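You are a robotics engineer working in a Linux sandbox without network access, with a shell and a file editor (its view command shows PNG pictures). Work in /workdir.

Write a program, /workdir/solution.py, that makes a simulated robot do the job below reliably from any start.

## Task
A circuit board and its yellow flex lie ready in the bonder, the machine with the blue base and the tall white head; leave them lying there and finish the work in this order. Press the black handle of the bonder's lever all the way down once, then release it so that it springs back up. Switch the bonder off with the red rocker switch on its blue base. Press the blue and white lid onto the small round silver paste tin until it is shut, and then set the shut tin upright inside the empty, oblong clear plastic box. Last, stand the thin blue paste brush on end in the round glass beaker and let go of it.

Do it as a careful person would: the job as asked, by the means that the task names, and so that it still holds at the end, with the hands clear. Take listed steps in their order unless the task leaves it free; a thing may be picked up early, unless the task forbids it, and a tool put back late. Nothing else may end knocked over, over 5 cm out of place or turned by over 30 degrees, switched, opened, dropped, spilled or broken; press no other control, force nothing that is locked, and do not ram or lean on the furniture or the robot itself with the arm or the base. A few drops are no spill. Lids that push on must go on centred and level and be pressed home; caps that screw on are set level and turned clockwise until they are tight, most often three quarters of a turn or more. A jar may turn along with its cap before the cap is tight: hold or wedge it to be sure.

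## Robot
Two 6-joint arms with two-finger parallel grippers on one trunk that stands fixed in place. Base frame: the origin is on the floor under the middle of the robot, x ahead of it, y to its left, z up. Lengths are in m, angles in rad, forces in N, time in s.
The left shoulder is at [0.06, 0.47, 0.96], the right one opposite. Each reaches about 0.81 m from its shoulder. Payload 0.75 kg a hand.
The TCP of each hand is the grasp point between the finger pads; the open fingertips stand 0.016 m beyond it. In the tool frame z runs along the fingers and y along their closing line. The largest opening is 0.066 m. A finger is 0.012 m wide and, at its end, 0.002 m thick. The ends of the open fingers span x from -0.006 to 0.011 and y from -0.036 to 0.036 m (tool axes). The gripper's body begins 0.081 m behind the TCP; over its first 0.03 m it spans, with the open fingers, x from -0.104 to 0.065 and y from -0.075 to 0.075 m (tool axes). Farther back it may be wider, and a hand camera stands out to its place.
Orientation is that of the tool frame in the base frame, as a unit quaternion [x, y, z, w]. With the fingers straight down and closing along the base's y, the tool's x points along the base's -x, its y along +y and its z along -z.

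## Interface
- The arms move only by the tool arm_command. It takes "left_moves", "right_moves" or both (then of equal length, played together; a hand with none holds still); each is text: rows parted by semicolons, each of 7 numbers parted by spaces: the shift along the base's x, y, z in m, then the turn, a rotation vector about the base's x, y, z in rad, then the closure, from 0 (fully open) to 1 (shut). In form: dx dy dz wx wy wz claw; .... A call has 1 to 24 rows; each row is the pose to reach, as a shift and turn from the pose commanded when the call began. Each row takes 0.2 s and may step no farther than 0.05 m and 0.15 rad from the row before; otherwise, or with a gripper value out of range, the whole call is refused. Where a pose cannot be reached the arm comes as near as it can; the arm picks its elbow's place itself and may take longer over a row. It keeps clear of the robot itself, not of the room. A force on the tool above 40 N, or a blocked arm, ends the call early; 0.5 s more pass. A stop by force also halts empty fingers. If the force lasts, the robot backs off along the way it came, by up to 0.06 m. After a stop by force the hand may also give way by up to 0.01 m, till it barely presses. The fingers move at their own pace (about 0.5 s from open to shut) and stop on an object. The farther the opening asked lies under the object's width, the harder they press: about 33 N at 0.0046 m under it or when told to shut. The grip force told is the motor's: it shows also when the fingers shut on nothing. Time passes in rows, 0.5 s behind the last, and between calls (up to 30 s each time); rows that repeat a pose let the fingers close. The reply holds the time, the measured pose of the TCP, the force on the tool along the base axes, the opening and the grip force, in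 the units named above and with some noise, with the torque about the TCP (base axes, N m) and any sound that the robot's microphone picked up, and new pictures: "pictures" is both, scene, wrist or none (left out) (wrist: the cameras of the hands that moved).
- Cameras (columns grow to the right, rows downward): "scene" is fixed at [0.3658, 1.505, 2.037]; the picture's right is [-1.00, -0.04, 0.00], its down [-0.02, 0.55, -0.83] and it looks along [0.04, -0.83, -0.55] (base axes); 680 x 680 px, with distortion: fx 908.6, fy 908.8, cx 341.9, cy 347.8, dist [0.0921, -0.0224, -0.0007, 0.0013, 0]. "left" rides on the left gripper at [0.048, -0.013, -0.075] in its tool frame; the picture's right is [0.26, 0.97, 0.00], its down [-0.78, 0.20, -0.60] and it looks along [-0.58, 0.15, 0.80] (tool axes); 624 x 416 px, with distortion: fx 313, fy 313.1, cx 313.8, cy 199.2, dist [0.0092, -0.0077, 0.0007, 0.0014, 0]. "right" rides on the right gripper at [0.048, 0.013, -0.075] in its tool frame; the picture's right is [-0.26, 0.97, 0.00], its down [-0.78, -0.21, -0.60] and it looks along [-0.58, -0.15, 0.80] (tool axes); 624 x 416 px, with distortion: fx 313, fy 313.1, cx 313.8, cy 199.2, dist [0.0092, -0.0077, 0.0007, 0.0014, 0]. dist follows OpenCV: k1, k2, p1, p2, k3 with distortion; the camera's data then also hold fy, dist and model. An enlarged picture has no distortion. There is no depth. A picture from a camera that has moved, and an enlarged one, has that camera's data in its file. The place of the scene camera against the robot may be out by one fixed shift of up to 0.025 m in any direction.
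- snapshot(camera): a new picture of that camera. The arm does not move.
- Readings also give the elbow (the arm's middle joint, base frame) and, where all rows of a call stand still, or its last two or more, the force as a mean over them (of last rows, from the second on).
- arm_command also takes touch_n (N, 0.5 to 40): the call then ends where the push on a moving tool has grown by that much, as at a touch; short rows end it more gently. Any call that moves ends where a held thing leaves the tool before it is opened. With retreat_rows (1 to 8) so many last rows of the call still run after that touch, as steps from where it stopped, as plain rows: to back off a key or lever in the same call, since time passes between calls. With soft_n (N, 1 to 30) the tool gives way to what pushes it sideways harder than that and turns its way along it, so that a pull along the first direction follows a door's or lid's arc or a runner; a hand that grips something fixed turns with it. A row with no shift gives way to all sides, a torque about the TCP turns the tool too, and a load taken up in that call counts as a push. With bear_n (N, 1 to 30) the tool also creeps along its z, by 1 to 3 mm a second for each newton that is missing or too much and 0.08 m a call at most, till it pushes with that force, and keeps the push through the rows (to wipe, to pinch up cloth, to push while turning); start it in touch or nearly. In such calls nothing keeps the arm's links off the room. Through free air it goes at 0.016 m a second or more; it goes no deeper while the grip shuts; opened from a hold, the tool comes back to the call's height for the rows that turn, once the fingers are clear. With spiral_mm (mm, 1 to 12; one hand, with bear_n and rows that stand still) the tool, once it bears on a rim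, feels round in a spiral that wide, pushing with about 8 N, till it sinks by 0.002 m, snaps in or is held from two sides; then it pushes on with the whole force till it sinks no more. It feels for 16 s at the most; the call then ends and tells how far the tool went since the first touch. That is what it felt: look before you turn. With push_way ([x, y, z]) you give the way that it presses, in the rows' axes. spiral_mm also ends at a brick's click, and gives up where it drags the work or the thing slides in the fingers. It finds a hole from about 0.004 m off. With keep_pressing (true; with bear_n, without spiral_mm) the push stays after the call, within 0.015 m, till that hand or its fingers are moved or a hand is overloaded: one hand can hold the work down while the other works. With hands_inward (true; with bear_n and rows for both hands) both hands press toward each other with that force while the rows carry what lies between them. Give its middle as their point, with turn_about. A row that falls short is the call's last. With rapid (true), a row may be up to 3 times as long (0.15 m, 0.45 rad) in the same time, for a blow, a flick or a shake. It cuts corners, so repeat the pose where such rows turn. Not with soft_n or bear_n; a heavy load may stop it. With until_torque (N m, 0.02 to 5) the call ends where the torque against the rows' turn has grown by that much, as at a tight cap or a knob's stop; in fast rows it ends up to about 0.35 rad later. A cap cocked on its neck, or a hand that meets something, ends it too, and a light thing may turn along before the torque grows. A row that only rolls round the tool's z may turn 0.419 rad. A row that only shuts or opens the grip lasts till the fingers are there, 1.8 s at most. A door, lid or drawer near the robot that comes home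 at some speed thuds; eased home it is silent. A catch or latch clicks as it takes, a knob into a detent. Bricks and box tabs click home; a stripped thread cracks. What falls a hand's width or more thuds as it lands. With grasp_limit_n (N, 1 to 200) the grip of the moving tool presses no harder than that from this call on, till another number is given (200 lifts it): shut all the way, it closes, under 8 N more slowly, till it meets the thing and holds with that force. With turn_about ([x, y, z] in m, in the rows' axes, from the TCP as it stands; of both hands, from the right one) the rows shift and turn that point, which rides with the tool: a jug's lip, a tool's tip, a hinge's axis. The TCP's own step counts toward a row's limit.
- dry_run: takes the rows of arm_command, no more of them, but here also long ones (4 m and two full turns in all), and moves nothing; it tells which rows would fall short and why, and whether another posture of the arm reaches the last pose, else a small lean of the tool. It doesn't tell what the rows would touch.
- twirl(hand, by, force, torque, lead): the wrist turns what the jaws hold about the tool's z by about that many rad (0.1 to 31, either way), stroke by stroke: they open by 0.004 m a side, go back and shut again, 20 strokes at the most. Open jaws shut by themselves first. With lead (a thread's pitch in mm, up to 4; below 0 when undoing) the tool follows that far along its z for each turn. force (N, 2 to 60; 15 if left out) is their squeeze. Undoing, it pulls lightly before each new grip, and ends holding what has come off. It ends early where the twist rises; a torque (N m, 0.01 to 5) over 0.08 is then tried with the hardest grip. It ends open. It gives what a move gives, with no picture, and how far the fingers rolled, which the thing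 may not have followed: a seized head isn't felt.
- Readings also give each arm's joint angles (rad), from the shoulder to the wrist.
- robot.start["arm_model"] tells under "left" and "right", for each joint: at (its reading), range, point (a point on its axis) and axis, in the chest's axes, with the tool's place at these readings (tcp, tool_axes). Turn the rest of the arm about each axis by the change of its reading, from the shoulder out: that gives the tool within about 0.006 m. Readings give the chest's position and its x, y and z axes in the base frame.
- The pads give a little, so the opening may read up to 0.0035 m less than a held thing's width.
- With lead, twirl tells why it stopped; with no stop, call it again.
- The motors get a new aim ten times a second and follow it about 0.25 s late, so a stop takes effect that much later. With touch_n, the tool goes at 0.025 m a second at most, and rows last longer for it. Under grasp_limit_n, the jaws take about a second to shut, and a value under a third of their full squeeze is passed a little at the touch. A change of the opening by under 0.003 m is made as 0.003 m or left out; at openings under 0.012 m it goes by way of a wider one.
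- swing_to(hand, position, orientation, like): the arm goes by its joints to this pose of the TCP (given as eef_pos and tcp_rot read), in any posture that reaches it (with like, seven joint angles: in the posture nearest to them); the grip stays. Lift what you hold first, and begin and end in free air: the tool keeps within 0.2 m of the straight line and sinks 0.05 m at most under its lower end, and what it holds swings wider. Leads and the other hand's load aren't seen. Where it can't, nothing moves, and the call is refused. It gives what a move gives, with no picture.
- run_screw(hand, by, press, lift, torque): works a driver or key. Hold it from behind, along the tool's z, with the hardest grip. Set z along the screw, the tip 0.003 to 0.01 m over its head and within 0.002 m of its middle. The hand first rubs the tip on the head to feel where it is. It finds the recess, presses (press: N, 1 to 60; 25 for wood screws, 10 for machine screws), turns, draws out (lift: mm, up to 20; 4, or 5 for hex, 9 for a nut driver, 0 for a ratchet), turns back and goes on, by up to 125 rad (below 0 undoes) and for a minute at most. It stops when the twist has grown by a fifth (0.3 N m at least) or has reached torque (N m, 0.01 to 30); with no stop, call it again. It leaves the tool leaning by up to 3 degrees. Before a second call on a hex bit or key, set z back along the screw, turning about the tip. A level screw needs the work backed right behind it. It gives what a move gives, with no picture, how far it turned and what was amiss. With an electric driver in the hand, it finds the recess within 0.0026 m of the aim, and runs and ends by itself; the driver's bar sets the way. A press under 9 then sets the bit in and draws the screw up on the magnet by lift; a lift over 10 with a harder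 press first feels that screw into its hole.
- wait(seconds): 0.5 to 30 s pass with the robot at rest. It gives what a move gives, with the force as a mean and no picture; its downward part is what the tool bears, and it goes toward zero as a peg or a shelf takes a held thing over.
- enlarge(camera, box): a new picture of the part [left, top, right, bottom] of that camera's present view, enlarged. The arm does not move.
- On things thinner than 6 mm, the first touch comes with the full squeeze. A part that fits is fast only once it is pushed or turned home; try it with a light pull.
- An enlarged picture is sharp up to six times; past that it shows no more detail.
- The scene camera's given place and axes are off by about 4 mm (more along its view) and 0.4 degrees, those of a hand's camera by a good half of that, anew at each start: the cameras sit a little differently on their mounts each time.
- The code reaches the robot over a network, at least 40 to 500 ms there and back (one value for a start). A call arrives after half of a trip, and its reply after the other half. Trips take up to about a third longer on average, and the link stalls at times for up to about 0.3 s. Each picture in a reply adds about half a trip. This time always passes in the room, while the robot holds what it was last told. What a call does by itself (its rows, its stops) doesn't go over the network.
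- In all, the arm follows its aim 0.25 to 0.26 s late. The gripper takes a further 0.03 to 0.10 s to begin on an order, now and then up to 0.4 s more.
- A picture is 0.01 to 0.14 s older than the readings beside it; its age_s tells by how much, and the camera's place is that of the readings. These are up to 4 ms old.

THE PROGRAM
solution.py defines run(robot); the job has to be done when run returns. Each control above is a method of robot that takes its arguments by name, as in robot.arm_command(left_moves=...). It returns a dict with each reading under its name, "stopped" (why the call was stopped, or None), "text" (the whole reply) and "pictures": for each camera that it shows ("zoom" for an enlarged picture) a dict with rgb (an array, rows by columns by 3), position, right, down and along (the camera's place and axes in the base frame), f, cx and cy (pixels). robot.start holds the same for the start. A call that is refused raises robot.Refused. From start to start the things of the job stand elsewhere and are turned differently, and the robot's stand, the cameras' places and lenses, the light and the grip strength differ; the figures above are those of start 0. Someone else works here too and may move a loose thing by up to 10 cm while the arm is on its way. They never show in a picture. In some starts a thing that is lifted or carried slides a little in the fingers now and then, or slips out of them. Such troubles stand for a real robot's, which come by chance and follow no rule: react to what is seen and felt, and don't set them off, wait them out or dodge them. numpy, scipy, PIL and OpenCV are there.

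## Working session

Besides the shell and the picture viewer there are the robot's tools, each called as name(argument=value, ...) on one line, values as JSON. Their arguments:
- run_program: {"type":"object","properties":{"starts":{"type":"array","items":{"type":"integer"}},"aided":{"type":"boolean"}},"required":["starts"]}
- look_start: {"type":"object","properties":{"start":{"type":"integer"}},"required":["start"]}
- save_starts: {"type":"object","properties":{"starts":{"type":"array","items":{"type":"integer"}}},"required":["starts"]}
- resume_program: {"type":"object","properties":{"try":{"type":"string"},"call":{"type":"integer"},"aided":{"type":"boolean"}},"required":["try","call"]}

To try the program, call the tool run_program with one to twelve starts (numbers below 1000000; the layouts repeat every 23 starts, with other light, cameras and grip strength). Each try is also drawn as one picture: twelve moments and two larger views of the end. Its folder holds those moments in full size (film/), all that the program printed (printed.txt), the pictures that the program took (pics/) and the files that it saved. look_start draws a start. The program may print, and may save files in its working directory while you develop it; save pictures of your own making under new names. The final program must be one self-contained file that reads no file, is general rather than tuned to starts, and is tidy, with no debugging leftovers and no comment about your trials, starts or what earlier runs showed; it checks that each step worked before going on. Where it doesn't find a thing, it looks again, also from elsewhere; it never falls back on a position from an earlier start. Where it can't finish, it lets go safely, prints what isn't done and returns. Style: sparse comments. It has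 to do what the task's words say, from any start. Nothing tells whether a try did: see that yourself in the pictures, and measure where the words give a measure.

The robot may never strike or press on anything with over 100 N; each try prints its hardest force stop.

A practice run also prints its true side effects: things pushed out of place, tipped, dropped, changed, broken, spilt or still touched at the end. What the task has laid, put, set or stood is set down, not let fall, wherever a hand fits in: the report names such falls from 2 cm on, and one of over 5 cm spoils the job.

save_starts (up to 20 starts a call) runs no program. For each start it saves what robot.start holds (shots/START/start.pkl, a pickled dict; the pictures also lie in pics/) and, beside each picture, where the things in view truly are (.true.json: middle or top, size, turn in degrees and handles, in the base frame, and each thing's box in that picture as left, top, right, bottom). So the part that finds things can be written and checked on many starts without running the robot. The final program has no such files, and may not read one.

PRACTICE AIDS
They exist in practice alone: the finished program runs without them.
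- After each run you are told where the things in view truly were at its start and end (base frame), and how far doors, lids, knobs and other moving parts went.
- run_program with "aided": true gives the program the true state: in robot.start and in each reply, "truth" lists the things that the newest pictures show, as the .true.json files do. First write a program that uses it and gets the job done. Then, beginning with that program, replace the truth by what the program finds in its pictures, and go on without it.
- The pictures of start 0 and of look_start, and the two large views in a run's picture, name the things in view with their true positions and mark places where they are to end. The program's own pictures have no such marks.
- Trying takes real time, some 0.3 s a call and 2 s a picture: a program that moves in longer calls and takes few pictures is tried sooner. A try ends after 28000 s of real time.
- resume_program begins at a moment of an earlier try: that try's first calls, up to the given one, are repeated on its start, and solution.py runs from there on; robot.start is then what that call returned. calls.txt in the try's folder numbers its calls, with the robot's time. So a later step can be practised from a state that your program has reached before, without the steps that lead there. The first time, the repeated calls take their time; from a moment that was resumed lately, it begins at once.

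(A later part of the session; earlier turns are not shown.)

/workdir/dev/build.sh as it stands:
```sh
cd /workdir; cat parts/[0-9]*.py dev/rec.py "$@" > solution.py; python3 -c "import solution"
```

```bash
cd /workdir && mv runs/028_start248 resumed/ && cp -r parts parts_bak7 && sh dev/build.sh dev/trace.py && wc -l solution.py && python3 -m py_compile solution.py && cat parts/10_view.py parts/20_kin.py parts/30_hand.py
```

```text
1830 solution.py


# ---------------------------------------------------------------- pictures

def blur(image, sigma):
    return cv2.GaussianBlur(np.asarray(image, np.float32), (0, 0), sigma)


def sample(image, pixels):
    grid = np.clip(pixels, -1e4, 1e4).astype(np.float32)
    values = cv2.remap(image, grid.reshape(len(grid), -1, 2), None, cv2.INTER_LINEAR,
                       borderMode=cv2.BORDER_REPLICATE)
    return values.reshape(pixels.shape[:-1] + image.shape[2:])


def camera_axes(picture):
    u, _, vt = np.linalg.svd(np.array([picture[k] for k in ("right", "down", "along")], float).T)
    return u @ vt


class View:
    """A picture with the place of its camera and a mask of what the robot itself hides."""

    def __init__(self, picture, position, axes):
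        self.rgb = np.asarray(picture["rgb"], np.float32)
        self.position, self.axes = np.array(position, float), axes
        self.size = np.array(self.rgb.shape[1::-1])
        self.focal = np.array([picture["f"], picture.get("fy", picture["f"])], float)
        self.middle = np.array([picture["cx"], picture["cy"]], float)
        self.dist = np.array(picture.get("dist", np.zeros(5)), float)
        self.free = np.zeros(self.rgb.shape[:2], np.float32)
        self.free[2:-2, 2:-2] = 1

    def distortion(self, n):
        k1, k2, p1, p2, k3 = self.dist
        x, y = n[..., 0], n[..., 1]
        r2 = np.minimum(x * x + y * y, 3)
        return n * (r2 * (k1 + r2 * (k2 + r2 * k3)))[..., None] + np.stack(
            [2 * p1 * x * y + p2 * (r2 + 2 * x * x), 2 * p2 * x * y + p1 * (r2 + 2 * y * y)], axis=-1)

    def pixels(self, points):
        v = (points - self.position) @ self.axes
        n = v[..., :2] / np.maximum(v[..., 2:], 0.004)
        return (n + self.distortion(n) if self.dist.any() else n) * self.focal + self.middle

    def rays(self, pixels):
        n = seen = (pixels - self.middle) / self.focal
        for _ in range(4):
            n = seen - self.distortion(n)
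        return unit(n @ self.axes[:, :2].T + self.axes[:, 2])

    def on_plane(self, pixels, point, normal=Z):
        rays = self.rays(pixels)
        return self.position + rays * ((point - self.position) @ normal / (rays @ normal))[..., None]

    def scale(self, point):
        """Pixels per metre at that point."""
        return self.focal[0] / max((point - self.position) @ self.axes[:, 2], 0.01)

    def hide(self, points, margin=0):
        hull = cv2.convexHull(np.clip(self.pixels(points), -2e4, 2e4).astype(np.int32))
        cv2.fillConvexPoly(self.free, hull, 0)
        cv2.polylines(self.free, [hull], True, 0, 1 + 2 * int(margin))

    def shows(self, points):
        return sample(self.free, self.pixels(points)) > 0.5

    def frame(self, points):
        """A box of the picture's shape that holds the points with some room to spare."""
        pixels = np.clip(self.pixels(points), 0, self.size)
        size = self.size * np.clip(((np.ptp(pixels, axis=0) * 1.15 + 24) / self.size).max(), 1 / 6, 1)
        corner = np.clip((pixels.min(axis=0) + pixels.max(axis=0) - size) / 2, 0, self.size - size)
        return [int(value) for value in np.r_[corner, corner + size]]

    def chroma(self, first, second, sigma=1.0):
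        """Logarithm of the ratio of two colour channels, which shadows change little."""
        return np.log((blur(self.rgb[..., first], sigma) + 4) / (blur(self.rgb[..., second], sigma) + 4))


def falling_edge(profiles, step):
    width = max(1.0 / step, 1.0)
    return -ndimage.gaussian_filter1d(profiles, width, order=1, axis=1) * width * 2.5


def fit_outline(view, image, outline, guess, spread, reaches, least, response=falling_edge):
    """Fit outline(x) -> (points, tangents), bright on its left, to the image.

    Gives x, the share of the outline that was confirmed and the share that is in view.
    """
    x, confirmed, visible = np.array(guess, float), 0.0, 0.0
    for reach in reaches:
        points, tangents = outline(x)
        pixels = view.pixels(points)
        normals = unit(view.pixels(points + 1e-4 * tangents) - pixels + 1e-12)[:, ::-1] * [-1, 1]
        steps = np.linspace(-reach, reach, 61)
        grid = pixels[:, None] + steps[:, None] * normals[:, None]
        strength = response(sample(image, grid), reach / 30) * (sample(view.free, grid) > 0.5)
        visible = view.shows(points).mean()
        used = (strength.max(axis=1) > least) & view.shows(points)
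        if used.sum() < 8:
            return x, 0.0, visible
        edges = (pixels + steps[strength.argmax(axis=1), None] * normals)[used]
        slack = max(reach / 8, 0.5)

        def misses(y):
            return np.sum((view.pixels(outline(y)[0][used]) - edges) * normals[used], axis=1) / slack

        def residuals(y):
            m = misses(y)
            return np.r_[np.sign(m) * np.sqrt(np.log1p(m * m)), (y - guess) / spread]

        x = least_squares(residuals, x, x_scale=spread, max_nfev=15, xtol=1e-5, ftol=1e-4).x
        confirmed = np.sum(np.abs(misses(x)) < 2.5) / len(points)
    return x, confirmed, visible


# ---------------------------------------------------------------- arm geometry

UPPER_ARM, FOREARM, HAND_LENGTH, ELBOW_OFFSET, FINGERTIP = 0.3059, 0.3, 0.1997, 0.196, 0.016


@functools.cache
def hand_balls(opening, camera_y):
    """Balls (x, y, z, radius) in the tool frame that cover the hand; the fingertips come last."""
    balls = [(0.054, camera_y * 1.1, -0.083, 0.015), (0, 0, -0.125, 0.036), (0, 0, -0.16, 0.036)]
    balls += [(x, y, z, 0.022) for x, z in ((-0.05, -0.12), (-0.075, -0.12), (-0.1, -0.112))
              for y in (-0.014, 0.014)]
    balls += [(x, y, -0.088, 0.017) for x in (-0.02, 0.0, 0.02) for y in (-0.025, 0, 0.025)]
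    for side in (-1, 1):
        balls += [(x, side * y, -0.088, 0.015) for x in (-0.012, 0.012) for y in (0.045, 0.064)]
        for z, spread, radius in ((-0.008, 0.008, 0.006), (-0.022, 0.01, 0.009),
                                  (-0.038, 0.012, 0.013), (-0.058, 0.012, 0.02)):
            balls += [(0.003 + x, side * (opening / 2 + radius), z, radius) for x in (-spread, spread)]
    return np.array(balls + [(0.0045, side * (opening / 2 + 0.002), 0.009, 0.006) for side in (-1, 1)])


class Linkage:
    """Kinematics of one arm: base yaw, shoulder, elbow, forearm roll, wrist pitch, wrist roll."""

    def __init__(self, model, chest):
        self.shoulder = np.array(chest) + model["point"][1]
        self.low, self.high = np.delete(np.array(model["range"]), 2, axis=0).T
        mirror = np.sign(model["axis"][0][2])
        self.signs = np.array([mirror, 1, 1, mirror, 1, mirror])

    def solve(self, p, axes, near=None):
        """Joint angles for a tool pose, or None where it is out of reach."""
        wrist = p - HAND_LENGTH * axes[:, 2]
        d = wrist - self.shoulder
        span = norm(d)
        if not 0.12 < span < UPPER_ARM + FOREARM - 0.003:
            return None
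        yaw = bearing(d)
        upper = np.arccos(d[2] / span) - np.arccos(
            (UPPER_ARM ** 2 + span ** 2 - FOREARM ** 2) / (2 * UPPER_ARM * span))
        bend = np.arccos((span ** 2 - UPPER_ARM ** 2 - FOREARM ** 2) / (2 * UPPER_ARM * FOREARM))
        m = (rot(Z * yaw) @ rot(Y * (upper + bend))).T @ axes
        q = np.array([yaw, upper - ELBOW_OFFSET, bend + ELBOW_OFFSET, np.arctan2(m[1, 2], m[0, 2]),
                      np.arccos(np.clip(m[2, 2], -1, 1)), np.arctan2(m[2, 1], -m[2, 0])])
        if near is not None:
            flipped = q * [1, 1, 1, 1, -1, 1] + [0, 0, 0, np.pi, 0, np.pi]
            q = near + min(wrap(q - near), wrap(flipped - near), key=norm)
        if np.any(q < self.low + 0.03) or np.any(q > self.high - 0.03):
            return None
        return q

    def pose(self, q):
        """Tool position and axes, elbow and wrist at the joint angles q."""
        upper = q[1] + ELBOW_OFFSET
        elbow = self.shoulder + UPPER_ARM * (np.sin(upper) * heading(q[0]) + np.cos(upper) * Z)
        forearm = rot(Z * q[0]) @ rot(Y * (q[1] + q[2]))
        wrist = elbow + FOREARM * forearm[:, 2]
        axes = forearm @ rot(Z * q[3]) @ rot(Y * q[4]) @ rot(Z * q[5])
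        return wrist + HAND_LENGTH * axes[:, 2], axes, elbow, wrist

    def jacobian(self, q, point=(0, 0, 0)):
        """Shift of a point of the tool for a turn of each joint."""
        places = [p + axes @ point for p, axes, _, _ in map(self.pose, [q, *(q + 1e-5 * np.eye(6))])]
        return (np.array(places[1:]) - places[0]).T / 1e-5


def block(centre, yaw, half):
    axes = rot(Z * yaw)

    def distance(points):
        d = np.abs((points - centre) @ axes) - half
        return norm(np.maximum(d, 0)) + np.minimum(d.max(axis=1), 0)
    return distance


def rod(a, b, radius):
    def distance(points):
        t = np.clip((points - a) @ (b - a) / ((b - a) @ (b - a)), 0, 1)
        return norm(points - a - t[:, None] * (b - a)) - radius
    return distance


def post(foot, radius, height):
    return tub(foot, 0.0, np.zeros(2), 0.0, radius, height)


def tub(foot, yaw, half, corner, wall, height):
    """Upright walls that stand on a rectangle with round corners."""
    axes = rot(Z * yaw)

    def distance(points):
        flat = np.abs((points - foot) @ axes)[:, :2] - half + corner
        outside = norm(np.maximum(flat, 0)) + np.minimum(flat.max(axis=1), 0) - corner
        d = np.c_[np.abs(outside) - wall, points[:, 2] - foot[2] - height]
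        return norm(np.maximum(d, 0)) + np.minimum(d.max(axis=1), 0)
    return distance


# ---------------------------------------------------------------- one arm and its camera

OPEN = 0.066
PAD = np.array([0.0045, 0.0, 0.0])
FINGER = np.array([[0.0203, 0.0237, -0.04], [0.0092, -0.0004, 0.0154],
                   [-0.0007, -0.0007, 0.0147], [-0.0194, 0.0042, -0.04]])
KNUCKLE = np.array([[x, y, z] for x in (0.031, -0.025) for y in (0, 0.028) for z in (-0.036, -0.065)])
NO_LOAD = np.zeros((0, 4))
STIFFNESS = np.array([250.0, 145.0, 250.0, 80.0, 60.0, 15.0])


class Trouble(Exception):
    """A move or a step did not go as meant."""


def finger_parts(opening):
    return [(part + Y * opening / 2) * [1, side, 1] for part in (FINGER, KNUCKLE) for side in (-1, 1)]


class Hand:
    """An arm with its gripper and camera. Poses are true ones, as far as the calibration knows."""

    def __init__(self, robot, side):
        start = robot.start
        self.robot, self.side = robot, side
        self.told = Linkage(start["arm_model"][side], start["chest position"])
        self.arm = Linkage(start["arm_model"][side], start["chest position"])
        self.offsets = np.zeros(6)
        self.learnt_lag = np.zeros((2, 6))
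        self.claw, self.heard, self.hitch = 0.0, "", None
        self.held, self.hold, self.other = None, None, None
        self.read(start)
        self.home = self.angles
        self.aim = self.told.pose(self.angles + 0.3 * self.lag(self.angles, np.zeros(6)))[:2]
        axes = Rotation.from_quat(start[side + "_tcp_rot"]).as_matrix()
        picture = start["pictures"][side]
        self.told_lens = axes.T @ (picture["position"] - np.array(start[side + "_eef_pos"]))
        self.lens, self.lens_axes = self.told_lens, axes.T @ camera_axes(picture)

    @property
    def q(self):
        return self.angles + self.offsets

    @property
    def p(self):
        return self.arm.pose(self.q)[0]

    @property
    def axes(self):
        return self.arm.pose(self.q)[1]

    @property
    def parked(self):
        return np.abs(self.angles - self.home).max() < 0.1

    @property
    def held_pose(self):
        """Foot and axes of the held thing; hold is the tool's pose in that thing's frame."""
        frame = self.axes @ self.hold[1].T
        return self.p - frame @ self.hold[0], frame

    @property
    def load(self):
        if not self.held:
            return NO_LOAD
        body = body_of(self.held)
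        return np.c_[(body[:, :3] - self.hold[0]) @ self.hold[1], body[:, 3]]

    def read(self, reply):
        angles = np.delete(reply[self.side + "_joint angles"], 2) * self.told.signs
        miss = reply[self.side + "_eef_pos"] - self.told.pose(angles)[0]
        jacobian = self.told.jacobian(angles)
        self.angles = angles + jacobian.T @ np.linalg.solve(jacobian @ jacobian.T + 1e-3 * np.eye(3), miss)
        self.opening = reply[self.side + "_opening"]
        self.heard += reply.get("heard") or ""
        self.force = np.array(reply.get(self.side + "_mean force", reply[self.side + "_contact_force"]))

    def lag(self, angles, way):
        """How far the command must lie off a joint that rests (0) or moves either way (-1, 1)."""
        _, _, elbow, wrist = self.told.pose(angles)
        reach, forearm = norm((wrist - self.told.shoulder)[:2]), norm((wrist - elbow)[:2])
        sag = np.array([0, -0.034 * reach, -0.023 * forearm, 0, 0, 0])
        friction = np.array([0.002, 0.008 + 0.02 * reach, 0.009, 0.002, 0.003, 0.003])
        back, forth = self.learnt_lag
        return sag + way * friction + (back + forth) / 2 + way * (forth - back) / 2

    def send(self, path):
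        """Command a list of joint readings, cut into rows. Tells whether it ran to its end."""
        poses = [self.aim]
        for angles in path:
            (p0, axes0), (p1, axes1) = poses[-1], self.told.pose(angles)[:2]
            turn = rotvec(axes1 @ axes0.T)
            count = int(max(norm(p1 - p0) / 0.048, norm(turn) / 0.145)) + 1
            poses += [(p0 + (p1 - p0) * k / count, rot(turn * k / count) @ axes0) for k in range(1, count + 1)]
        for first in range(1, len(poses), 24):
            if not self.send_poses(poses[first:first + 24]):
                return False
        return True

    def send_poses(self, poses):
        rows = [np.r_[p - self.aim[0], rotvec(axes @ self.aim[1].T), self.claw] for p, axes in poses]
        text = ";".join(" ".join(f"{value:.6f}" for value in row) for row in rows)
        reply = self.robot.arm_command(**{self.side + "_moves": text})
        self.read(reply)
        self.aim = poses[-1]
        self.hitch = reply["stopped"] or ("a row fell short" if "out of reach" in reply["text"] else None)
        if self.hitch:
            self.learnt_lag = np.zeros((2, 6))
            torque = self.told.jacobian(self.angles, -HAND_LENGTH * Z).T @ self.force
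            self.aim = self.told.pose(self.angles + self.lag(self.angles, np.zeros(6)) - torque / STIFFNESS)[:2]
        elif "leant on" in reply["text"]:
            self.hitch = "it leant on something"
        return not self.hitch

    def follow(self, path, free=True):
        """Move through joint angles, leading each joint by its friction, and come to rest."""
        last, way, commands = self.angles, np.zeros(6), []
        for angles in np.array(path) - self.offsets:
            moved = np.abs(angles - last) > 0.001
            way, last = np.where(moved, np.sign(angles - last), way), np.where(moved, angles, last)
            commands.append(angles + self.lag(angles, way))
        if not self.send(commands + commands[-1:] * 2 + [angles + self.lag(angles, 0 * way)]):
            raise Trouble(f"{self.side} arm: {self.hitch}")
        if free:
            short = 0.6 * np.clip(angles - self.angles, -0.02, 0.02)
            shares = 0.3 + 0.7 * np.array([way < 0, way > 0])
            self.learnt_lag = np.clip(self.learnt_lag + shares * short, -0.06, 0.06)
            if norm(self.told.pose(angles)[0] - self.told.pose(self.angles)[0]) > 0.04:
                raise Trouble(f"the {self.side} arm is held back")

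    def relax(self):
        """Take the strain off whatever the hand bears on."""
        self.follow([self.q], free=False)

    def solve(self, p, axes, near=True):
        q = self.arm.solve(p, axes, self.q if near else None)
        if q is None:
            raise Trouble(f"a pose is out of the {self.side} arm's reach")
        return q

    def line(self, p, axes, step=0.012, free=True):
        p0, axes0 = self.p, self.axes
        turn = rotvec(axes @ axes0.T)
        count = int(max(norm(p - p0) / step, norm(turn) / 0.1)) + 1
        self.follow([self.solve(p0 + (p - p0) * t, rot(turn * t) @ axes0)
                     for t in np.arange(1, count + 1) / count], free)

    def settle(self, p, axes, within=0.001):
        learnt = self.learnt_lag
        for _ in range(7):
            if norm((self.p - p) * [1, 1, 0.5]) < within and norm(rotvec(self.axes @ axes.T)) < 0.015:
                return
            self.line(p, axes)
        if norm(self.p - p) > 0.003:
            self.learnt_lag = learnt
            self.relax()

    def touch_down(self, p, axes, steps=9):
        """Sink over p in short steps until something bears the hand."""
        def sinks(depth):
            height = self.p[2]
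            self.line(np.r_[p[:2], height - depth], axes, 0.004, free=False)
            return height - self.p[2] > depth / 4

        for _ in range(steps):
            if not sinks(0.006) and not sinks(0.01):
                break
        self.relax()

    def grip(self, opening):
        self.claw = float(np.clip(1 - opening / OPEN, 0, 1))
        if not self.send_poses([self.aim] * 3) and not self.send_poses([self.aim] * 3):
            raise Trouble(f"{self.side} fingers: {self.hitch}")

    def push(self, strains, point):
        """For each (posture, force) in turn, command the strain with which that point of the tool bears down."""
        return self.send([q - self.offsets + self.lag(q - self.offsets, np.zeros(6))
                          - self.arm.jacobian(q, point)[2] * force / STIFFNESS for q, force in strains])

    def sight(self, picture=None, at_load=False):
        """The camera's view in the tool frame, with the fingers and the load masked."""
        view = View(picture or self.robot.start["pictures"][self.side], self.lens, self.lens_axes)
        margin = 0.0012 * view.scale(PAD)
        for part in finger_parts(self.opening):
            view.hide(part, margin)
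        if self.held and not at_load:
            load = self.load
            view.hide(np.vstack([load[:, :3] + load[:, 3:] * way @ self.hold[1]
                                 for way in itertools.product((-0.8, 0.8), (-0.8, 0.8), (-1, 1))]), margin)
        return view

    def view(self, picture, angles, at_load=False):
        p, axes = self.arm.pose(angles + self.offsets)[:2]
        view = self.sight(picture, at_load)
        view.position, view.axes = p + axes @ self.lens, axes @ self.lens_axes
        return view

    def snapshot(self):
        return self.robot.snapshot(camera=self.side)["pictures"][self.side]

    def look(self, points=None, at_load=False):
        """A new view, enlarged about the points if any are given."""
        if points is None:
            picture = self.snapshot()
        else:
            box = self.sight().frame((points - self.p) @ self.axes)
            picture = self.robot.enlarge(camera=self.side, box=box)["pictures"]["zoom"]
        view = self.view(picture, self.angles, at_load)
        for part in finger_parts(self.other.opening):
            corners = self.other.p + part @ self.other.axes.T
            if ((corners - view.position) @ view.axes[:, 2]).min() > 0.1:
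                view.hide(corners, 0.005 * view.scale(corners[0]))
        return view

    def calibrate_lens(self, pictures):
        """Place the camera against the open fingers by their outline."""
        points, tangents = [], []
        for side in (-1, 1):
            corners = (FINGER + Y * OPEN / 2) * [1, side, 1]
            for a, b, span in zip(corners, corners[1:], ((0.35, 0.95, 20), (0.2, 0.8, 10), (0.05, 0.8, 20))):
                points += [a + t * (b - a) for t in np.linspace(*span)]
                tangents += [side * unit(b - a)] * span[2]
        points, tangents, shifts = np.array(points), np.array(tangents), []
        for picture in pictures:
            view = View(picture, self.told_lens, self.lens_axes)
            x, confirmed, _ = fit_outline(
                view, -np.sqrt(blur(view.rgb[..., 1], 0.7) + 25), lambda y: (points @ rot(y[3:]).T + y[:3], tangents),
                np.zeros(6), np.repeat([0.002, 0.003], 3), (22, 9, 4), 0.4)
            if confirmed > 0.75:
                shifts.append(x[:3] + np.cross(x[3:], FINGERTIP * Z))
        if shifts:
            self.lens = self.told_lens - np.median(shifts, axis=0)

    def calibrate_joints(self, pictures, angles):
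        """Find the joints' reading offsets from how the room moves between the pictures."""
        first, second, first_rays, second_rays = matched_rays(list(map(self.view, pictures, angles)))
        spread = np.r_[0.001, 0.008, 0.012, 0.05, 0.05, 0.05, np.full(angles.size, 0.0008)]

        def residuals(x, slack):
            poses = [self.told.pose(a) for a in angles + x[:6] + x[6:].reshape(-1, 6)]
            places = np.array([p + axes @ self.lens for p, axes, _, _ in poses])
            turns = np.array([axes @ self.lens_axes for _, axes, _, _ in poses])
            a = np.einsum("nij,nj->ni", turns[first], first_rays)
            b = np.einsum("nij,nj->ni", turns[second], second_rays)
            base = places[second] - places[first]
            na, nb = np.cross(base, a), np.cross(base, b)
            miss = np.sum(na * b, axis=1) / np.hypot(norm(na), norm(nb)) / slack
            return np.r_[np.sign(miss) * np.sqrt(np.log1p(miss ** 2)), x / spread]

        x = np.zeros(len(spread))
        for slack in (0.02, 0.005, 0.0015):
            x = least_squares(residuals, x, args=(slack,), x_scale=spread, max_nfev=12).x
        self.offsets = x[:6]
        drift = self.told.pose(self.home + self.offsets)[0] - self.told.pose(self.home)[0]
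        self.arm.shoulder = self.told.shoulder - drift


def matched_rays(views):
    """Pairs of rays (camera axes) on which two of the views see the same feature."""
    sift, matcher, features = cv2.SIFT_create(600, contrastThreshold=0.015), cv2.BFMatcher(), []
    for view in views:
        mask = cv2.erode(view.free.astype(np.uint8), np.ones((11, 11), np.uint8))
        keys, marks = sift.detectAndCompute(view.rgb.mean(axis=2).astype(np.uint8), mask)
        sharp = [i for i, key in enumerate(keys) if key.size < 12]
        pixels = np.array([keys[i].pt for i in sharp]).reshape(-1, 2) - 0.25
        features.append((view.rays(pixels) @ view.axes, marks[sharp] if len(sharp) > 8 else None))
    pairs = []
    for i, j in itertools.combinations(range(len(views)), 2):
        (rays_i, marks_i), (rays_j, marks_j) = features[i], features[j]
        if marks_i is None or marks_j is None or norm(views[i].position - views[j].position) < 0.02:
            continue
        base = unit(views[j].position - views[i].position)
        for best, other in matcher.knnMatch(marks_i, marks_j, k=2):
            a, b = rays_i[best.queryIdx], rays_j[best.trainIdx]
            if best.distance < 0.7 * other.distance and abs(
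                    np.linalg.det([base, views[i].axes @ a, views[j].axes @ b])) < 0.1:
                pairs.append((i, j, a, b))
    if len(pairs) < 30:
        raise Trouble("a hand camera sees too little to be calibrated")
    return map(np.array, zip(*pairs))
```

```bash
cd /workdir && cat parts/40_find.py parts/50_room.py
```

```text
# ---------------------------------------------------------------- finding things

CELL, BORDER, LEVEL = 0.002, 50, 1e-4
FIELD = np.array([[-0.29, -1.02], [-0.02, 0.1]])
NUDGES = np.vstack([np.outer([0, 0.008, -0.008], Z), circle(0.01, 6), np.outer([0.016, -0.016], Z), circle(0.02, 12)])
Fit = collections.namedtuple("Fit", "place axes in_view score")


def feature(view, name):
    """An image in which the thing's face, rim or handle is bright."""
    if name in LABELLED:
        return view.chroma(1, 2, 0.7)
    if name == "brush":
        red, _, blue = cv2.split(blur(view.rgb, 0.7))
        lost_in_glare = np.clip((blue - 247) / 5, 0, 1) * np.clip(np.minimum(red - 110, 250 - red) / 100, 0, 0.4)
        return view.chroma(2, 1, 0.7) + lost_in_glare
    if name == "tin":
        return view.chroma(0, 1)
    return np.log(blur(view.rgb[..., 0], 0.7) + 8) if name == "box" else -np.log(blur(view.rgb[..., 1], 0.6) + 8)


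def votes(plan, seen, outlines, gap, contrast, ridge):
    """For each of the outlines and each cell of a plan, how much of it shows there as a ridge or a step."""
    def shifted(image, offset):
        return cv2.warpAffine(image, np.c_[np.eye(2), -offset[1::-1] / CELL], image.shape[::-1])

    responses = []
    for outward in circle(gap, 24)[:12 if ridge else 24]:
        inner, outer = shifted(plan, -outward), shifted(plan, outward)
        rise = plan - np.maximum(inner, outer) if ridge else inner - outer
        response = np.clip(rise / contrast - 0.2, 0, 1) * shifted(seen, outward) * shifted(seen, -outward)
        responses.append((cv2.dilate(response, np.ones((3, 3))) * 3 + response) / 4 if ridge else response)
    rows, columns = np.array(plan.shape) - 2 * BORDER
    totals = np.zeros((len(outlines), rows, columns), np.float32)
    for total, outline in zip(totals, outlines):
        ways = tangents_of(outline)
        bins = np.round(np.arctan2(-ways[:, 0], ways[:, 1]) * 12 / np.pi).astype(int) % len(responses)
        for (i, j), k in zip(np.round(outline[:, :2] / CELL).astype(int) + BORDER, bins):
            total += responses[k][i:i + rows, j:j + columns]
    return totals / len(outlines[0])


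def candidates(view, name, room):
    """The likeliest (place, yaw) of a loose thing on the free strip of the bench."""
    xs, ys = (low + (np.arange(2 * (round((high - low) / CELL) + 2 * BORDER)) / 2 - BORDER - 0.25) * CELL
              for low, high in FIELD.T)
    level = [HEIGHT[name] - SWITCH_HEIGHT]
    pixels = view.pixels(room.on_bonder(np.stack(np.meshgrid(xs, ys, level, indexing="ij"), axis=-1)[:, :, 0]))
    yaws = np.arange(48) * np.pi / 48 if name in ("box", "brush") else np.zeros(1)

    def from_above(image):
        return cv2.resize(sample(image, pixels), None, fx=0.5, fy=0.5, interpolation=cv2.INTER_AREA)

    def tally(kind):
        outline = OUTLINE[kind][::2] * (0.72 if kind == "brush" else 1)
        gap, contrast, ridge = {"lid": (0.0025, 0.3, False), "tin": (0.004, 0.2, False), "box": (0.0055, 0.06, True),
                                "beaker": (0.0035, 0.12, True), "brush": (0.011, 0.25, True)}[kind]
        return votes(from_above(feature(view, kind)), from_above(view.free),
                     [outline @ rot(Z * yaw).T for yaw in yaws], gap, contrast, ridge)

    scores = tally("lid" if name in LABELLED else name)
    best = scores.max(axis=0)
    if name == "tin":
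        best -= np.maximum(cv2.dilate(tally("lid")[0], np.ones((7, 7))) - 0.25, 0) * 2
    found = []
    for _ in range(3):
        i, j = np.unravel_index(blur(best, 0.8).argmax(), best.shape)
        if best[i, j] < 0.3:
            break
        place = room.on_bonder(np.r_[FIELD[0] + CELL * np.array([i, j]), -SWITCH_HEIGHT])
        yaw = room.yaw + yaws[scores[:, i, j].argmax()]
        found.append((place + (name == "brush") * heading(yaw) * (BRUSH_END - BRUSH_FERRULE) / 2, yaw))
        cv2.circle(best, (int(j), int(i)), 20 if name in ("box", "brush") else 10, -1, -1)
    return found


def ridge_response(width, trough=0.0):
    """A bright line of that width; a dark one counts with the weight trough."""
    def response(profiles, step):
        smooth = ndimage.gaussian_filter1d(profiles, max(0.3 * width, 0.7) / step, axis=1)
        k = int(np.clip(1.2 * width / step, 2, 28))
        padded = np.pad(smooth, ((0, 0), (k, k)), mode="edge")
        rises = smooth - np.array([padded[:, :-2 * k], padded[:, 2 * k:]])
        return np.maximum(rises.min(axis=0), -trough * rises.max(axis=0))
    return response


def white_to_blue(profiles, step):
    return np.minimum(falling_edge(profiles[..., 0], step), 4 * falling_edge(profiles[..., 1], step))


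def wall_response(widths):
    """The outer of two edges that lie that many pixels apart, with grey inside and green outside."""
    def response(profiles, step):
        def inward(values, pixels):
            places = np.arange(values.shape[1]) - np.reshape(pixels, (-1, 1)) / step
            return ndimage.map_coordinates(values, np.broadcast_arrays(np.arange(len(values))[:, None], places),
                                           order=1, mode="nearest")

        edges = np.minimum(norm(falling_edge(profiles, step)), 0.6) + 0.01
        grey = ndimage.gaussian_filter1d(profiles[..., 0] - profiles[..., 1], 1 / step, axis=1)
        fall = inward(grey, 1.4 * widths + 2) - inward(grey, -0.4 * widths - 2)
        return np.sqrt(edges * inward(edges, widths)) * np.clip(fall / 0.2, 0, 1)
    return response


def fit_rim(view, name, place, frame, lean):
    """Fit a thing's rim or label near a guess. Gives a fit of its foot and axes, or None."""
    points, tangents = OUTLINE[name], tangents_of(OUTLINE[name])
    centre = place + HEIGHT[name] * frame[:, 2]

    def outline(x, size=1.0):
        turn = (rot(x[3:]) @ frame).T
        return centre + x[:3] + size * points @ turn, tangents @ turn

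    scale = view.scale(centre)
    image, width, needed = feature(view, name), 0.0, 0.7
    if name in LABELLED:
        red = blur(view.rgb[..., 0], 0.7)
        white = max(np.percentile(sample(red, view.pixels(outline(np.zeros(6), 0.7)[0])), 70), 20)
        image, least, response = np.dstack([red / white, image]), 0.06, white_to_blue
    elif name == "tin" and TIN_WALL * scale < 4:
        least, response = 0.05, falling_edge
    elif name == "tin":
        outer, inner = (view.pixels(outline(np.zeros(6), size)[0]) for size in (1, 1 - TIN_WALL / TIN_RADIUS))
        widths = np.abs(np.sum((outer - inner) * tangents_of(outer)[:, ::-1] * [1, -1], axis=1))
        image, least, response = np.log(blur(view.rgb, 0.7) + 6), 0.025, wall_response(widths)
        width = 1.3 * TIN_WALL * scale + 1
    elif name == "box":
        width = 0.004 * scale
        least, response = 0.02, ridge_response(width)
    else:
        width = 0.0018 * scale
        least, response = 0.06, ridge_response(width, 0.6 if width > 3 else 0.0)
        needed = 0.48 if width > 2.2 else 0.6
    reaches = [max(reach * scale, floor) + 1.2 * width for reach, floor in ((0.006, 5), (0.0027, 4), (0.0007, 3))]
    spread = np.array([0.01, 0.01, 0.01, lean, lean, 0.1 if name == "box" else LEVEL])
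    x, confirmed, visible = fit_outline(view, image, outline, np.zeros(6), spread, reaches, least, response)
    if confirmed < max(0.15, needed * visible, min(0.3, 0.85 * visible)):
        return None
    if name == "tin":
        inside, outside = (sample(view.chroma(2, 1), view.pixels(outline(x, size)[0])) for size in (0.9, 1.1))
        if np.median(outside - inside) > 0.25:
            return None
    frame = rot(x[3:]) @ frame
    return Fit(centre + x[:3] - HEIGHT[name] * frame[:, 2], frame, visible, confirmed / visible)


def fit_brush(view, middle, axis, normal, turn=0.12):
    """Fit the brush in a plane near a guess. Gives a fit of its middle and its one axis, or None."""
    along, across = np.arange(-75, 76) * 0.002, np.arange(-45, 46) * 0.001
    handle, _, bristles = parts = [(along > low) & (along < high) for low, high in itertools.pairwise(
        (-BRUSH_END, BRUSH_FERRULE, BRUSH_BRISTLES, BRUSH_END - 0.007))]
    colours = np.dstack([feature(view, "brush") / 0.2, view.chroma(0, 1, 0.7) / 0.2, view.chroma(0, 2, 0.7) / 0.5])
    fits = []
    for angle in np.arange(-turn, turn, 0.015):
        way = rot(normal * angle) @ axis
        points = middle + along[:, None, None] * way + across[:, None] * np.cross(normal, way)
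        pixels = view.pixels(points)
        strip, seen = sample(colours, pixels), sample(view.free, pixels)
        ridge = np.clip(strip - np.maximum(np.roll(strip, 12, 1), np.roll(strip, -12, 1)), 0, 1) * seen[..., None]
        evidence = ridge + ndimage.gaussian_filter1d(ridge, 3, axis=1) - 0.6 * seen[..., None]
        score = sum(ndimage.correlate1d(evidence[..., k], part * 1.0, axis=0, mode="constant")
                    for k, part in enumerate(parts)) - (along[:, None] / 0.012) ** 2
        i, j = np.unravel_index(score.argmax(), score.shape)
        fits.append((score[i, j], points[i, j], way,
                     np.roll(ridge[:, j], 75 - i, 0) > 0.4, np.roll(seen[:, j], 75 - i)))
    score, middle, axis, shown, seen = max(fits, key=lambda fit: fit[0])
    whole = np.abs(along) < BRUSH_END
    if shown[handle, 0].mean() < max(0.06 if shown[bristles, 2].mean() > 0.5 else 0.2, 0.65 * seen[handle].mean()):
        return None
    return Fit(middle, axis, min(seen[whole].mean(), 0.5 + shown[bristles, 2].mean()), score)


def best_fit(fits, in_view):
    """The best of the fits with that much in view; a clear one ends the search."""
    best = None
    for fit in filter(None, fits):
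        if fit.in_view > in_view and (not best or fit.score > best.score):
            best = fit
            if best.score > 0.92:
                break
    return best


def measure(view, name, place, yaw, in_view=0.3, nudges=NUDGES[:1]):
    """The place and yaw of a thing that rests near the guess, or None."""
    if view.shows(outline_of(name, place, yaw)).mean() < 0.8 * in_view:
        return None
    if name == "brush":
        middle, axis = place + BRUSH_RADIUS * Z, heading(yaw)
        fit = fit_brush(view, middle, axis, Z)
        if fit and (in_view > 0.5 or view.shows(outline_of(name, place, yaw)[-5:]).all()):
            turned = fit_brush(view, middle - (BRUSH_END - BRUSH_FERRULE) * axis, -axis, Z)
            fit = turned if turned and turned.in_view > 0.7 and turned.score > fit.score + 3 else fit
        return (fit.place - BRUSH_RADIUS * Z, bearing(fit.axes)) if fit and fit.in_view > in_view else None
    for lean in (LEVEL, 0.3) if name in LABELLED else (LEVEL,):
        fits = (fit_rim(view, name, place + nudge, rot(Z * yaw), lean) for nudge in nudges)
        fit = best_fit((fit for fit in fits if fit and abs(fit.place[2] - place[2]) < 0.02), in_view)
        if fit:
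            return fit.place, bearing(fit.axes[:, 0])
    return None


def fit_handle(view, centre, yaw):
    """The middle of the lever's handle if it is near the guess, or None."""
    ring = circle(HANDLE_RADIUS, 24) @ rot(X * np.pi / 2)
    ends = np.vstack([ring + HANDLE_HALF * Y, ring - HANDLE_HALF * Y]) @ rot(Z * yaw).T
    hull = cv2.convexHull(view.pixels(centre + ends).astype(np.float32), clockwise=True, returnPoints=False)
    points = evenly(ends[hull[:, 0]], 90)
    reaches = np.maximum(np.array([0.014, 0.005, 0.002]) * view.scale(centre), 3)
    x, confirmed, _ = fit_outline(view, -np.log(blur(view.rgb.mean(axis=2), 1) + 12),
                                  lambda y: (y + points, tangents_of(points)), centre, np.full(3, 0.006), reaches, 0.08)
    return x if confirmed > 0.6 else None


def switch_spots(view):
    """Pixels of whole red patches that are set in blue, the clearest first."""
    red, blue = view.chroma(0, 1), view.chroma(2, 0) - 2 * np.maximum(0.22 - view.chroma(2, 1), 0)
    mask = ((red > 0.5) & (view.chroma(1, 2) < 0.35) & (view.rgb[..., 0] > 30)).astype(np.uint8)
    _, _, stats, centres = cv2.connectedComponentsWithStats(cv2.morphologyEx(mask, cv2.MORPH_CLOSE, np.ones((5, 5))))
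    spots = []
    for area, centre in zip(stats[1:, 4], centres[1:]):
        around = centre + circle(1.25 * np.sqrt(area) + 2, 24)[:, :2]
        share = np.mean(sample(blue, around) > 0.5)
        if area >= 20 and share > 0.5 and sample(view.free, around).min() > 0.5:
            spots.append((share, centre))
    return [centre for _, centre in sorted(spots, key=lambda spot: -spot[0])]


def switch_marks(view, switch):
    """The places of the O and the I on the rocker, as if they lay level with its middle, or None."""
    steps = np.arange(-110, 111) * 0.0002
    grid = switch + steps[:, None, None] * X + steps[:, None] * Y
    redness = sample(view.chroma(0, 1), view.pixels(grid))
    red = (redness > max(0.3, 0.5 * np.percentile(redness, 96))).astype(np.uint8)
    count, labels, stats, _ = cv2.connectedComponentsWithStats(red)
    if count < 2:
        return None
    rocker = np.zeros_like(red)
    cv2.fillConvexPoly(rocker, cv2.convexHull(cv2.findNonZero(np.uint8(labels == 1 + stats[1:, 4].argmax()))), 1)
    labels, count = ndimage.label(ndimage.binary_fill_holes(cv2.erode(rocker, np.ones((5, 5))) > red))
    marks = sorted((labels == k for k in range(1, count + 1)), key=lambda mark: -mark.sum())[:2]
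    places = [grid[mark].mean(axis=0) for mark in marks]
    return places if count > 1 and 0.007 < norm(places[0] - places[1]) < 0.022 else None


def bonder_yaw(views, switch):
    """The turn of the line where the blue base stands on the green bench."""
    yaws = np.radians(np.arange(-60, 60, 0.25))
    grid = np.stack(np.meshgrid(BASE_FRONT + np.arange(-15, 21) * 0.002, np.linspace(-0.41, 0.03, 45),
                                [-SWITCH_HEIGHT], indexing="ij"), axis=-1)[:, :, 0]
    points, scores = switch + np.array([grid @ rot(Z * yaw).T for yaw in yaws]), 0
    for view in views:
        pixels = view.pixels(points)
        green = np.clip(np.minimum(0.25 - view.chroma(2, 1), view.chroma(1, 0) - 0.15) / 0.1, 0, 1)
        bench, seen = sample(green, pixels), sample(view.free, pixels)
        scores = scores + ((bench[:, :-3] - bench[:, 3:]) * seen[:, :-3] * seen[:, 3:]).sum(axis=2)
    return yaws[blur(scores, 1).max(axis=1).argmax()]


def locate_switch(views, within):
    """The point where most of the views agree on seeing the switch, or None."""
    sights = [(view.position, view.rays(spot)) for view in views for spot in switch_spots(view)[:2]]
    origins, rays = np.reshape(sights, (-1, 2, 3)).transpose(1, 0, 2)
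    across = np.eye(3) - rays[:, :, None] * rays[:, None]

    def meet(chosen):
        return np.linalg.solve(across[chosen].sum(axis=0), np.einsum("nij,nj->i", across[chosen], origins[chosen]))

    groups = [norm(np.einsum("nij,nj->ni", across, meet([i, j]) - origins)) < within
              for i, j in itertools.combinations(range(len(rays)), 2)
              if norm(np.cross(rays[i], rays[j])) > 0.2 and norm(origins[i] - origins[j]) > 0.03]
    best = max(groups, key=np.sum, default=np.zeros(0))
    return meet(best) if best.sum() > 1 else None


# ---------------------------------------------------------------- free space

ESCAPES = ((0.05, 0.0), (0.05, 0.03), (0.11, 0.0), (0.11, 0.04), (0.03, 0.09), (0.1, 0.12), (0.17, 0.1))
STRAY = 0.1


class Room:
    """What is known of the bench, and moves that keep clear of it."""

    def __init__(self, hands):
        self.hands = hands
        self.switch, self.yaw = None, 0.0
        self.things, self.lost = {}, {}
        self.standing = False
        self.loose = ["lid", "tin", "box", "brush", "beaker"]

    @property
    def height(self):
        return self.switch[2] - SWITCH_HEIGHT

    def on_bonder(self, point):
        return self.switch + np.asarray(point) @ rot(Z * self.yaw).T

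    def chart(self, views):
        """Put each loose thing where most of the views confirm it."""
        self.things = {}
        for name in self.loose:
            guesses = [(view, place, yaw) for view in views for place, yaw in candidates(view, name, self)[:2]
                       if all(norm(place - taken) > 0.035 for taken, _ in self.things.values())]
            sightings = list(filter(None, (measure(view, name, place, yaw, 0.7) for view, place, yaw in guesses)))
            support = [sum(found is not None and norm(found[0] - place) < 0.015
                           for found in (measure(view, name, place, yaw) for view in views))
                       for place, yaw in sightings]
            if max(support, default=0) > 1:
                self.things[name] = sightings[np.argmax(support)]

    def survey(self, view, sought=None):
        """Note where the view shows the loose things now, if not too aslant, and tell which it shows."""
        seen = []
        for name in self.loose:
            known = self.things.get(name)
            if not (known or name == sought) or name == "brush" and self.standing:
                continue
            found = known and measure(view, name, *known, 0.5 if name == sought else 0.4)
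            for place, yaw in () if found else candidates(view, name, self):
                if not known or norm(place - known[0]) < 0.15:
                    found = found or measure(view, name, place, yaw, 0.5 if name == "box" else 0.7)
            if found and unit(view.position - found[0] - HEIGHT[name] * Z)[2] > 0.3:
                self.things[name] = found
                seen.append(name)
        return seen

    def lose(self, name):
        """Forget a thing's place, and keep clear of all about it until the thing is found again."""
        self.lost[name] = self.things.pop(name)
        raise Trouble(f"the {name} is not where it was")

    def obstacles(self, hand, without=()):
        def fixed(low, high):
            return block(self.on_bonder(np.add(low, high) / 2), self.yaw, np.subtract(high, low) / 2)

        knob = HANDLE + Y * (PIVOT - HANDLE)
        shapes = {
            "base": [fixed((BASE_FRONT, -0.43, -0.06), (0.25, 0.05, 0.0))],
            "handle": [rod(self.on_bonder(HANDLE - 0.04 * Y), self.on_bonder(knob), HANDLE_RADIUS + 0.002)],
            "machines": [rod(self.on_bonder(knob), self.on_bonder(PIVOT), 0.008),
                         fixed((0.035, -0.43, -0.06), (0.25, 0.05, 0.015)),
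                         fixed((0.038, -0.25, 0.18), (0.25, -0.13, 0.305)),
                         fixed((0.065, -0.27, 0.0), (0.25, -0.14, 0.26)),
                         fixed((0.0, -0.9, -0.06), (0.25, -0.43, -0.005)),
                         fixed((-0.025, -1.3, -0.06), (0.25, -0.9, 0.03)),
                         fixed((0.12, -0.9, -0.06), (0.25, -0.43, 0.16)),
                         fixed((0.01, 0.1, -0.06), (0.25, 0.32, 0.36)),
                         fixed((0.1, -1.4, 0.42), (0.4, 0.4, 0.7))],
            "stand": [block(hand.told.shoulder * [0, 0, 1] - 0.25 * Z, 0, np.array([0.2, 0.65, 0.125]))]}
        for name, (place, yaw) in self.things.items():
            if name == "brush" and self.standing:
                shapes[name] = [rod(place + 0.04 * Z, place + 0.2 * Z + side, 0.015) for side in circle(0.085, 10)]
            elif name == "brush":
                shapes[name] = [rod(*outline_of(name, place, yaw)[[0, -1]], BRUSH_RADIUS)]
            elif name == "box":
                shapes[name] = [tub(place, yaw, BOX_HALF, BOX_CORNER, 0.004, BOX_HEIGHT)]
            elif name == "beaker":
                shapes[name] = [tub(place, yaw, BEAKER_RADIUS, BEAKER_RADIUS, 0.005, BEAKER_HEIGHT)]
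            else:
                shapes[name] = [post(place, LID_RADIUS, HEIGHT[name])]
        shapes["lost things"] = [post(place, STRAY + norm(OUTLINE[name]).max(), HEIGHT[name])
                                 for name, (place, _) in self.lost.items() if name not in self.things]
        for other in self.hands:
            shapes["stand"].append(post(other.arm.shoulder, 0.06, 0.03))
            if other is not hand:
                p, axes, elbow, wrist = other.arm.pose(other.q)
                shapes["other arm"] = [rod(other.arm.shoulder, elbow, 0.06), rod(elbow, wrist, 0.06),
                                       rod(wrist, p, 0.07), rod(wrist, p + axes @ [-0.1, 0, -0.11], 0.05)]
        return [shape for name, group in shapes.items() if name not in without for shape in group]

    def clearance(self, hand, q, shapes, opening=OPEN, working=False):
        """Least gap between the arm and the shapes. At work the fingertips and the load may be on the bench."""
        p, axes, elbow, wrist = hand.arm.pose(q)
        balls = np.vstack([hand_balls(opening, hand.told_lens[1]), NO_LOAD if working else hand.load])
        points = np.vstack([np.linspace(elbow, wrist, 8), p + balls[:, :3] @ axes.T])
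        radii = np.r_[np.full(8, 0.045), balls[:, 3]]
        over_bench = points[:, 2] - radii - self.height
        fingers = np.r_[np.zeros(8, bool), balls[:, 2] > -0.03]
        bracket = np.r_[np.zeros(8, bool), balls[:, 0] < -0.06] & ~fingers
        gaps = [(over_bench[~fingers] if working else over_bench).min(),
                2 * (rod(elbow, wrist, 0.022)(points[bracket]) - radii[bracket]).min(),
                (rod(hand.arm.shoulder, elbow, 0.04)(points[8:]) - radii[8:]).min()]
        return min(gaps + [(shape(points) - radii).min() for shape in shapes])

    def posture(self, hand, p, axes, reserve=0.5, bend=0.43):
        """Joint angles for a pose that stay off the limits, the full stretch and the straight wrist."""
        q = hand.arm.solve(p, axes)
        if q is None:
            return None
        angles = q - hand.offsets
        play = min((angles - hand.arm.low).min(), (hand.arm.high - angles).min())
        return q if q[2] - ELBOW_OFFSET > bend and min(q[4] / 0.3, play / 0.12) > reserve else None

    def route(self, hand, goal):
        shapes, start = self.obstacles(hand), hand.q
        opening = round(hand.opening, 2)

        def gap(q):
            return self.clearance(hand, q, shapes, opening)

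        ends = [(hand.arm.pose(q)[0], gap(q) - 0.003) for q in (start, goal)]

        def clear(a, b):
            for q in np.linspace(a, b, int(np.abs((b - a) * [3, 3, 2, 1, 1, 1]).max() / 0.1) + 2):
                p = hand.arm.pose(q)[0]
                if gap(q) < min(margin, *(least + 4 * margin * norm(p - end) for end, least in ends)):
                    return False
            return True

        def escapes(q):
            p, axes = hand.arm.pose(q)[:2]
            found = [self.posture(hand, p + up * Z - back * heading(q[0]), axes) for up, back in ESCAPES]
            found += [np.r_[q[0], -0.3, 1.75, wrist] for wrist in (q[3:], (0, 1.5, q[5]), (0, 1.5, 0))]
            return [q] + [via for via in found if via is not None and clear(q, via)]

        for margin in (0.03, 0.015, 0.005):
            if clear(start, goal):
                return [start, goal]
            ways = [[start, a, b, goal] for a, b in itertools.product(escapes(start), escapes(goal))]
            for way in sorted(ways, key=lambda w: norm(np.diff(w, axis=0)).sum()):
                if clear(way[1], way[2]):
                    return way
        raise Trouble(f"the {hand.side} arm finds no clear way")

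    def travel(self, hand, goal):
        way, path = self.route(hand, goal), []
        for a, b in zip(way, way[1:]):
            poses = [hand.arm.pose(q) for q in np.linspace(a, b, 9)]
            rows = max(max(norm(t[0] - s[0]) / 0.032, norm(rotvec(t[1] @ s[1].T)) / 0.125)
                       for s, t in zip(poses, poses[1:]))
            path += list(np.linspace(a, b, int(max(8 * rows, np.abs(b - a).max() / 0.15)) + 2)[1:]) + [b]
        hand.follow(path)

    def rate(self, hand, poses, shapes, opening=OPEN):
        """How well the arm can work at all of the poses; below 0 it can't. A plan keeps more in reserve."""
        worst = np.inf
        for p, axes in poses:
            q = self.posture(hand, p, axes, *((0.55, 0.24) if hand.held else (1, 0.44)))
            gap = -1 if q is None else self.clearance(hand, q, shapes, opening, working=True)
            if gap < (-0.003 if hand.held else 0.003):
                return -1
            bend = q[2] - ELBOW_OFFSET
            worst = min(worst, min(gap / 0.025, 1) + min(bend, 0.8) + 2 * min(bend - 0.6, 0) + 0.4 * min(q[4], 0.7)
                        + 0.05 * (6 - abs(q[3]) - abs(q[5])))
        return worst

    def viewpoint(self, hand, points, distance, leans=(0.0, 0.25, 0.5), toward=None, above=0.0, facing=(0.7 * Z,)):
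        """A posture near the present one from which the hand's camera sees the points from about that far.

        The line of sight should have at least as long a part along each facing vector as that is long.
        """
        sight, shapes, middle = hand.sight(), self.obstacles(hand), points.mean(axis=0)
        spots = np.array(list(itertools.product((0.2, 0.35, 0.5, 0.65, 0.8), (0.1, 0.2, 0.3, 0.5, 0.7)))) * sight.size
        offsets = np.vstack([sight.position + sight.rays(spots) * distance * k for k in (1, 1.25, 1.6)])
        radial, options = bearing(middle - hand.arm.shoulder), []
        toward = hand.q if toward is None else toward
        for axes in [hand.arm.pose(toward)[1]] + [attitude(radial + turn, lean) for lean in leans
                                                  for turn in np.arange(-4, 5) * 0.4]:
            places = middle - offsets @ axes.T
            shares = sight.shows((points - places[:, None]) @ axes).mean(axis=1)
            for p, ray, share in zip(places, (offsets - sight.position) @ axes.T, shares):
                q = self.posture(hand, p, axes, 1) if share > max(0.4, shares.max() - 0.25) else None
                if q is not None and p[2] > self.height + above:
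                    askew = sum(max(norm(way) - abs(unit(way) @ unit(ray)), 0) for way in facing)
                    options.append((3 * (1 - share) + 0.5 * norm(ray) / distance + 5 * askew
                                    + 0.3 * norm((q - toward) * [2, 2, 1, 1, 1, 1]), q))
        for _, q in sorted(options, key=lambda option: option[0]):
            if self.clearance(hand, q, shapes, round(hand.opening, 2)) > min(0.035, distance / 8):
                return q
        raise Trouble(f"the {hand.side} camera finds no place to look from")
```

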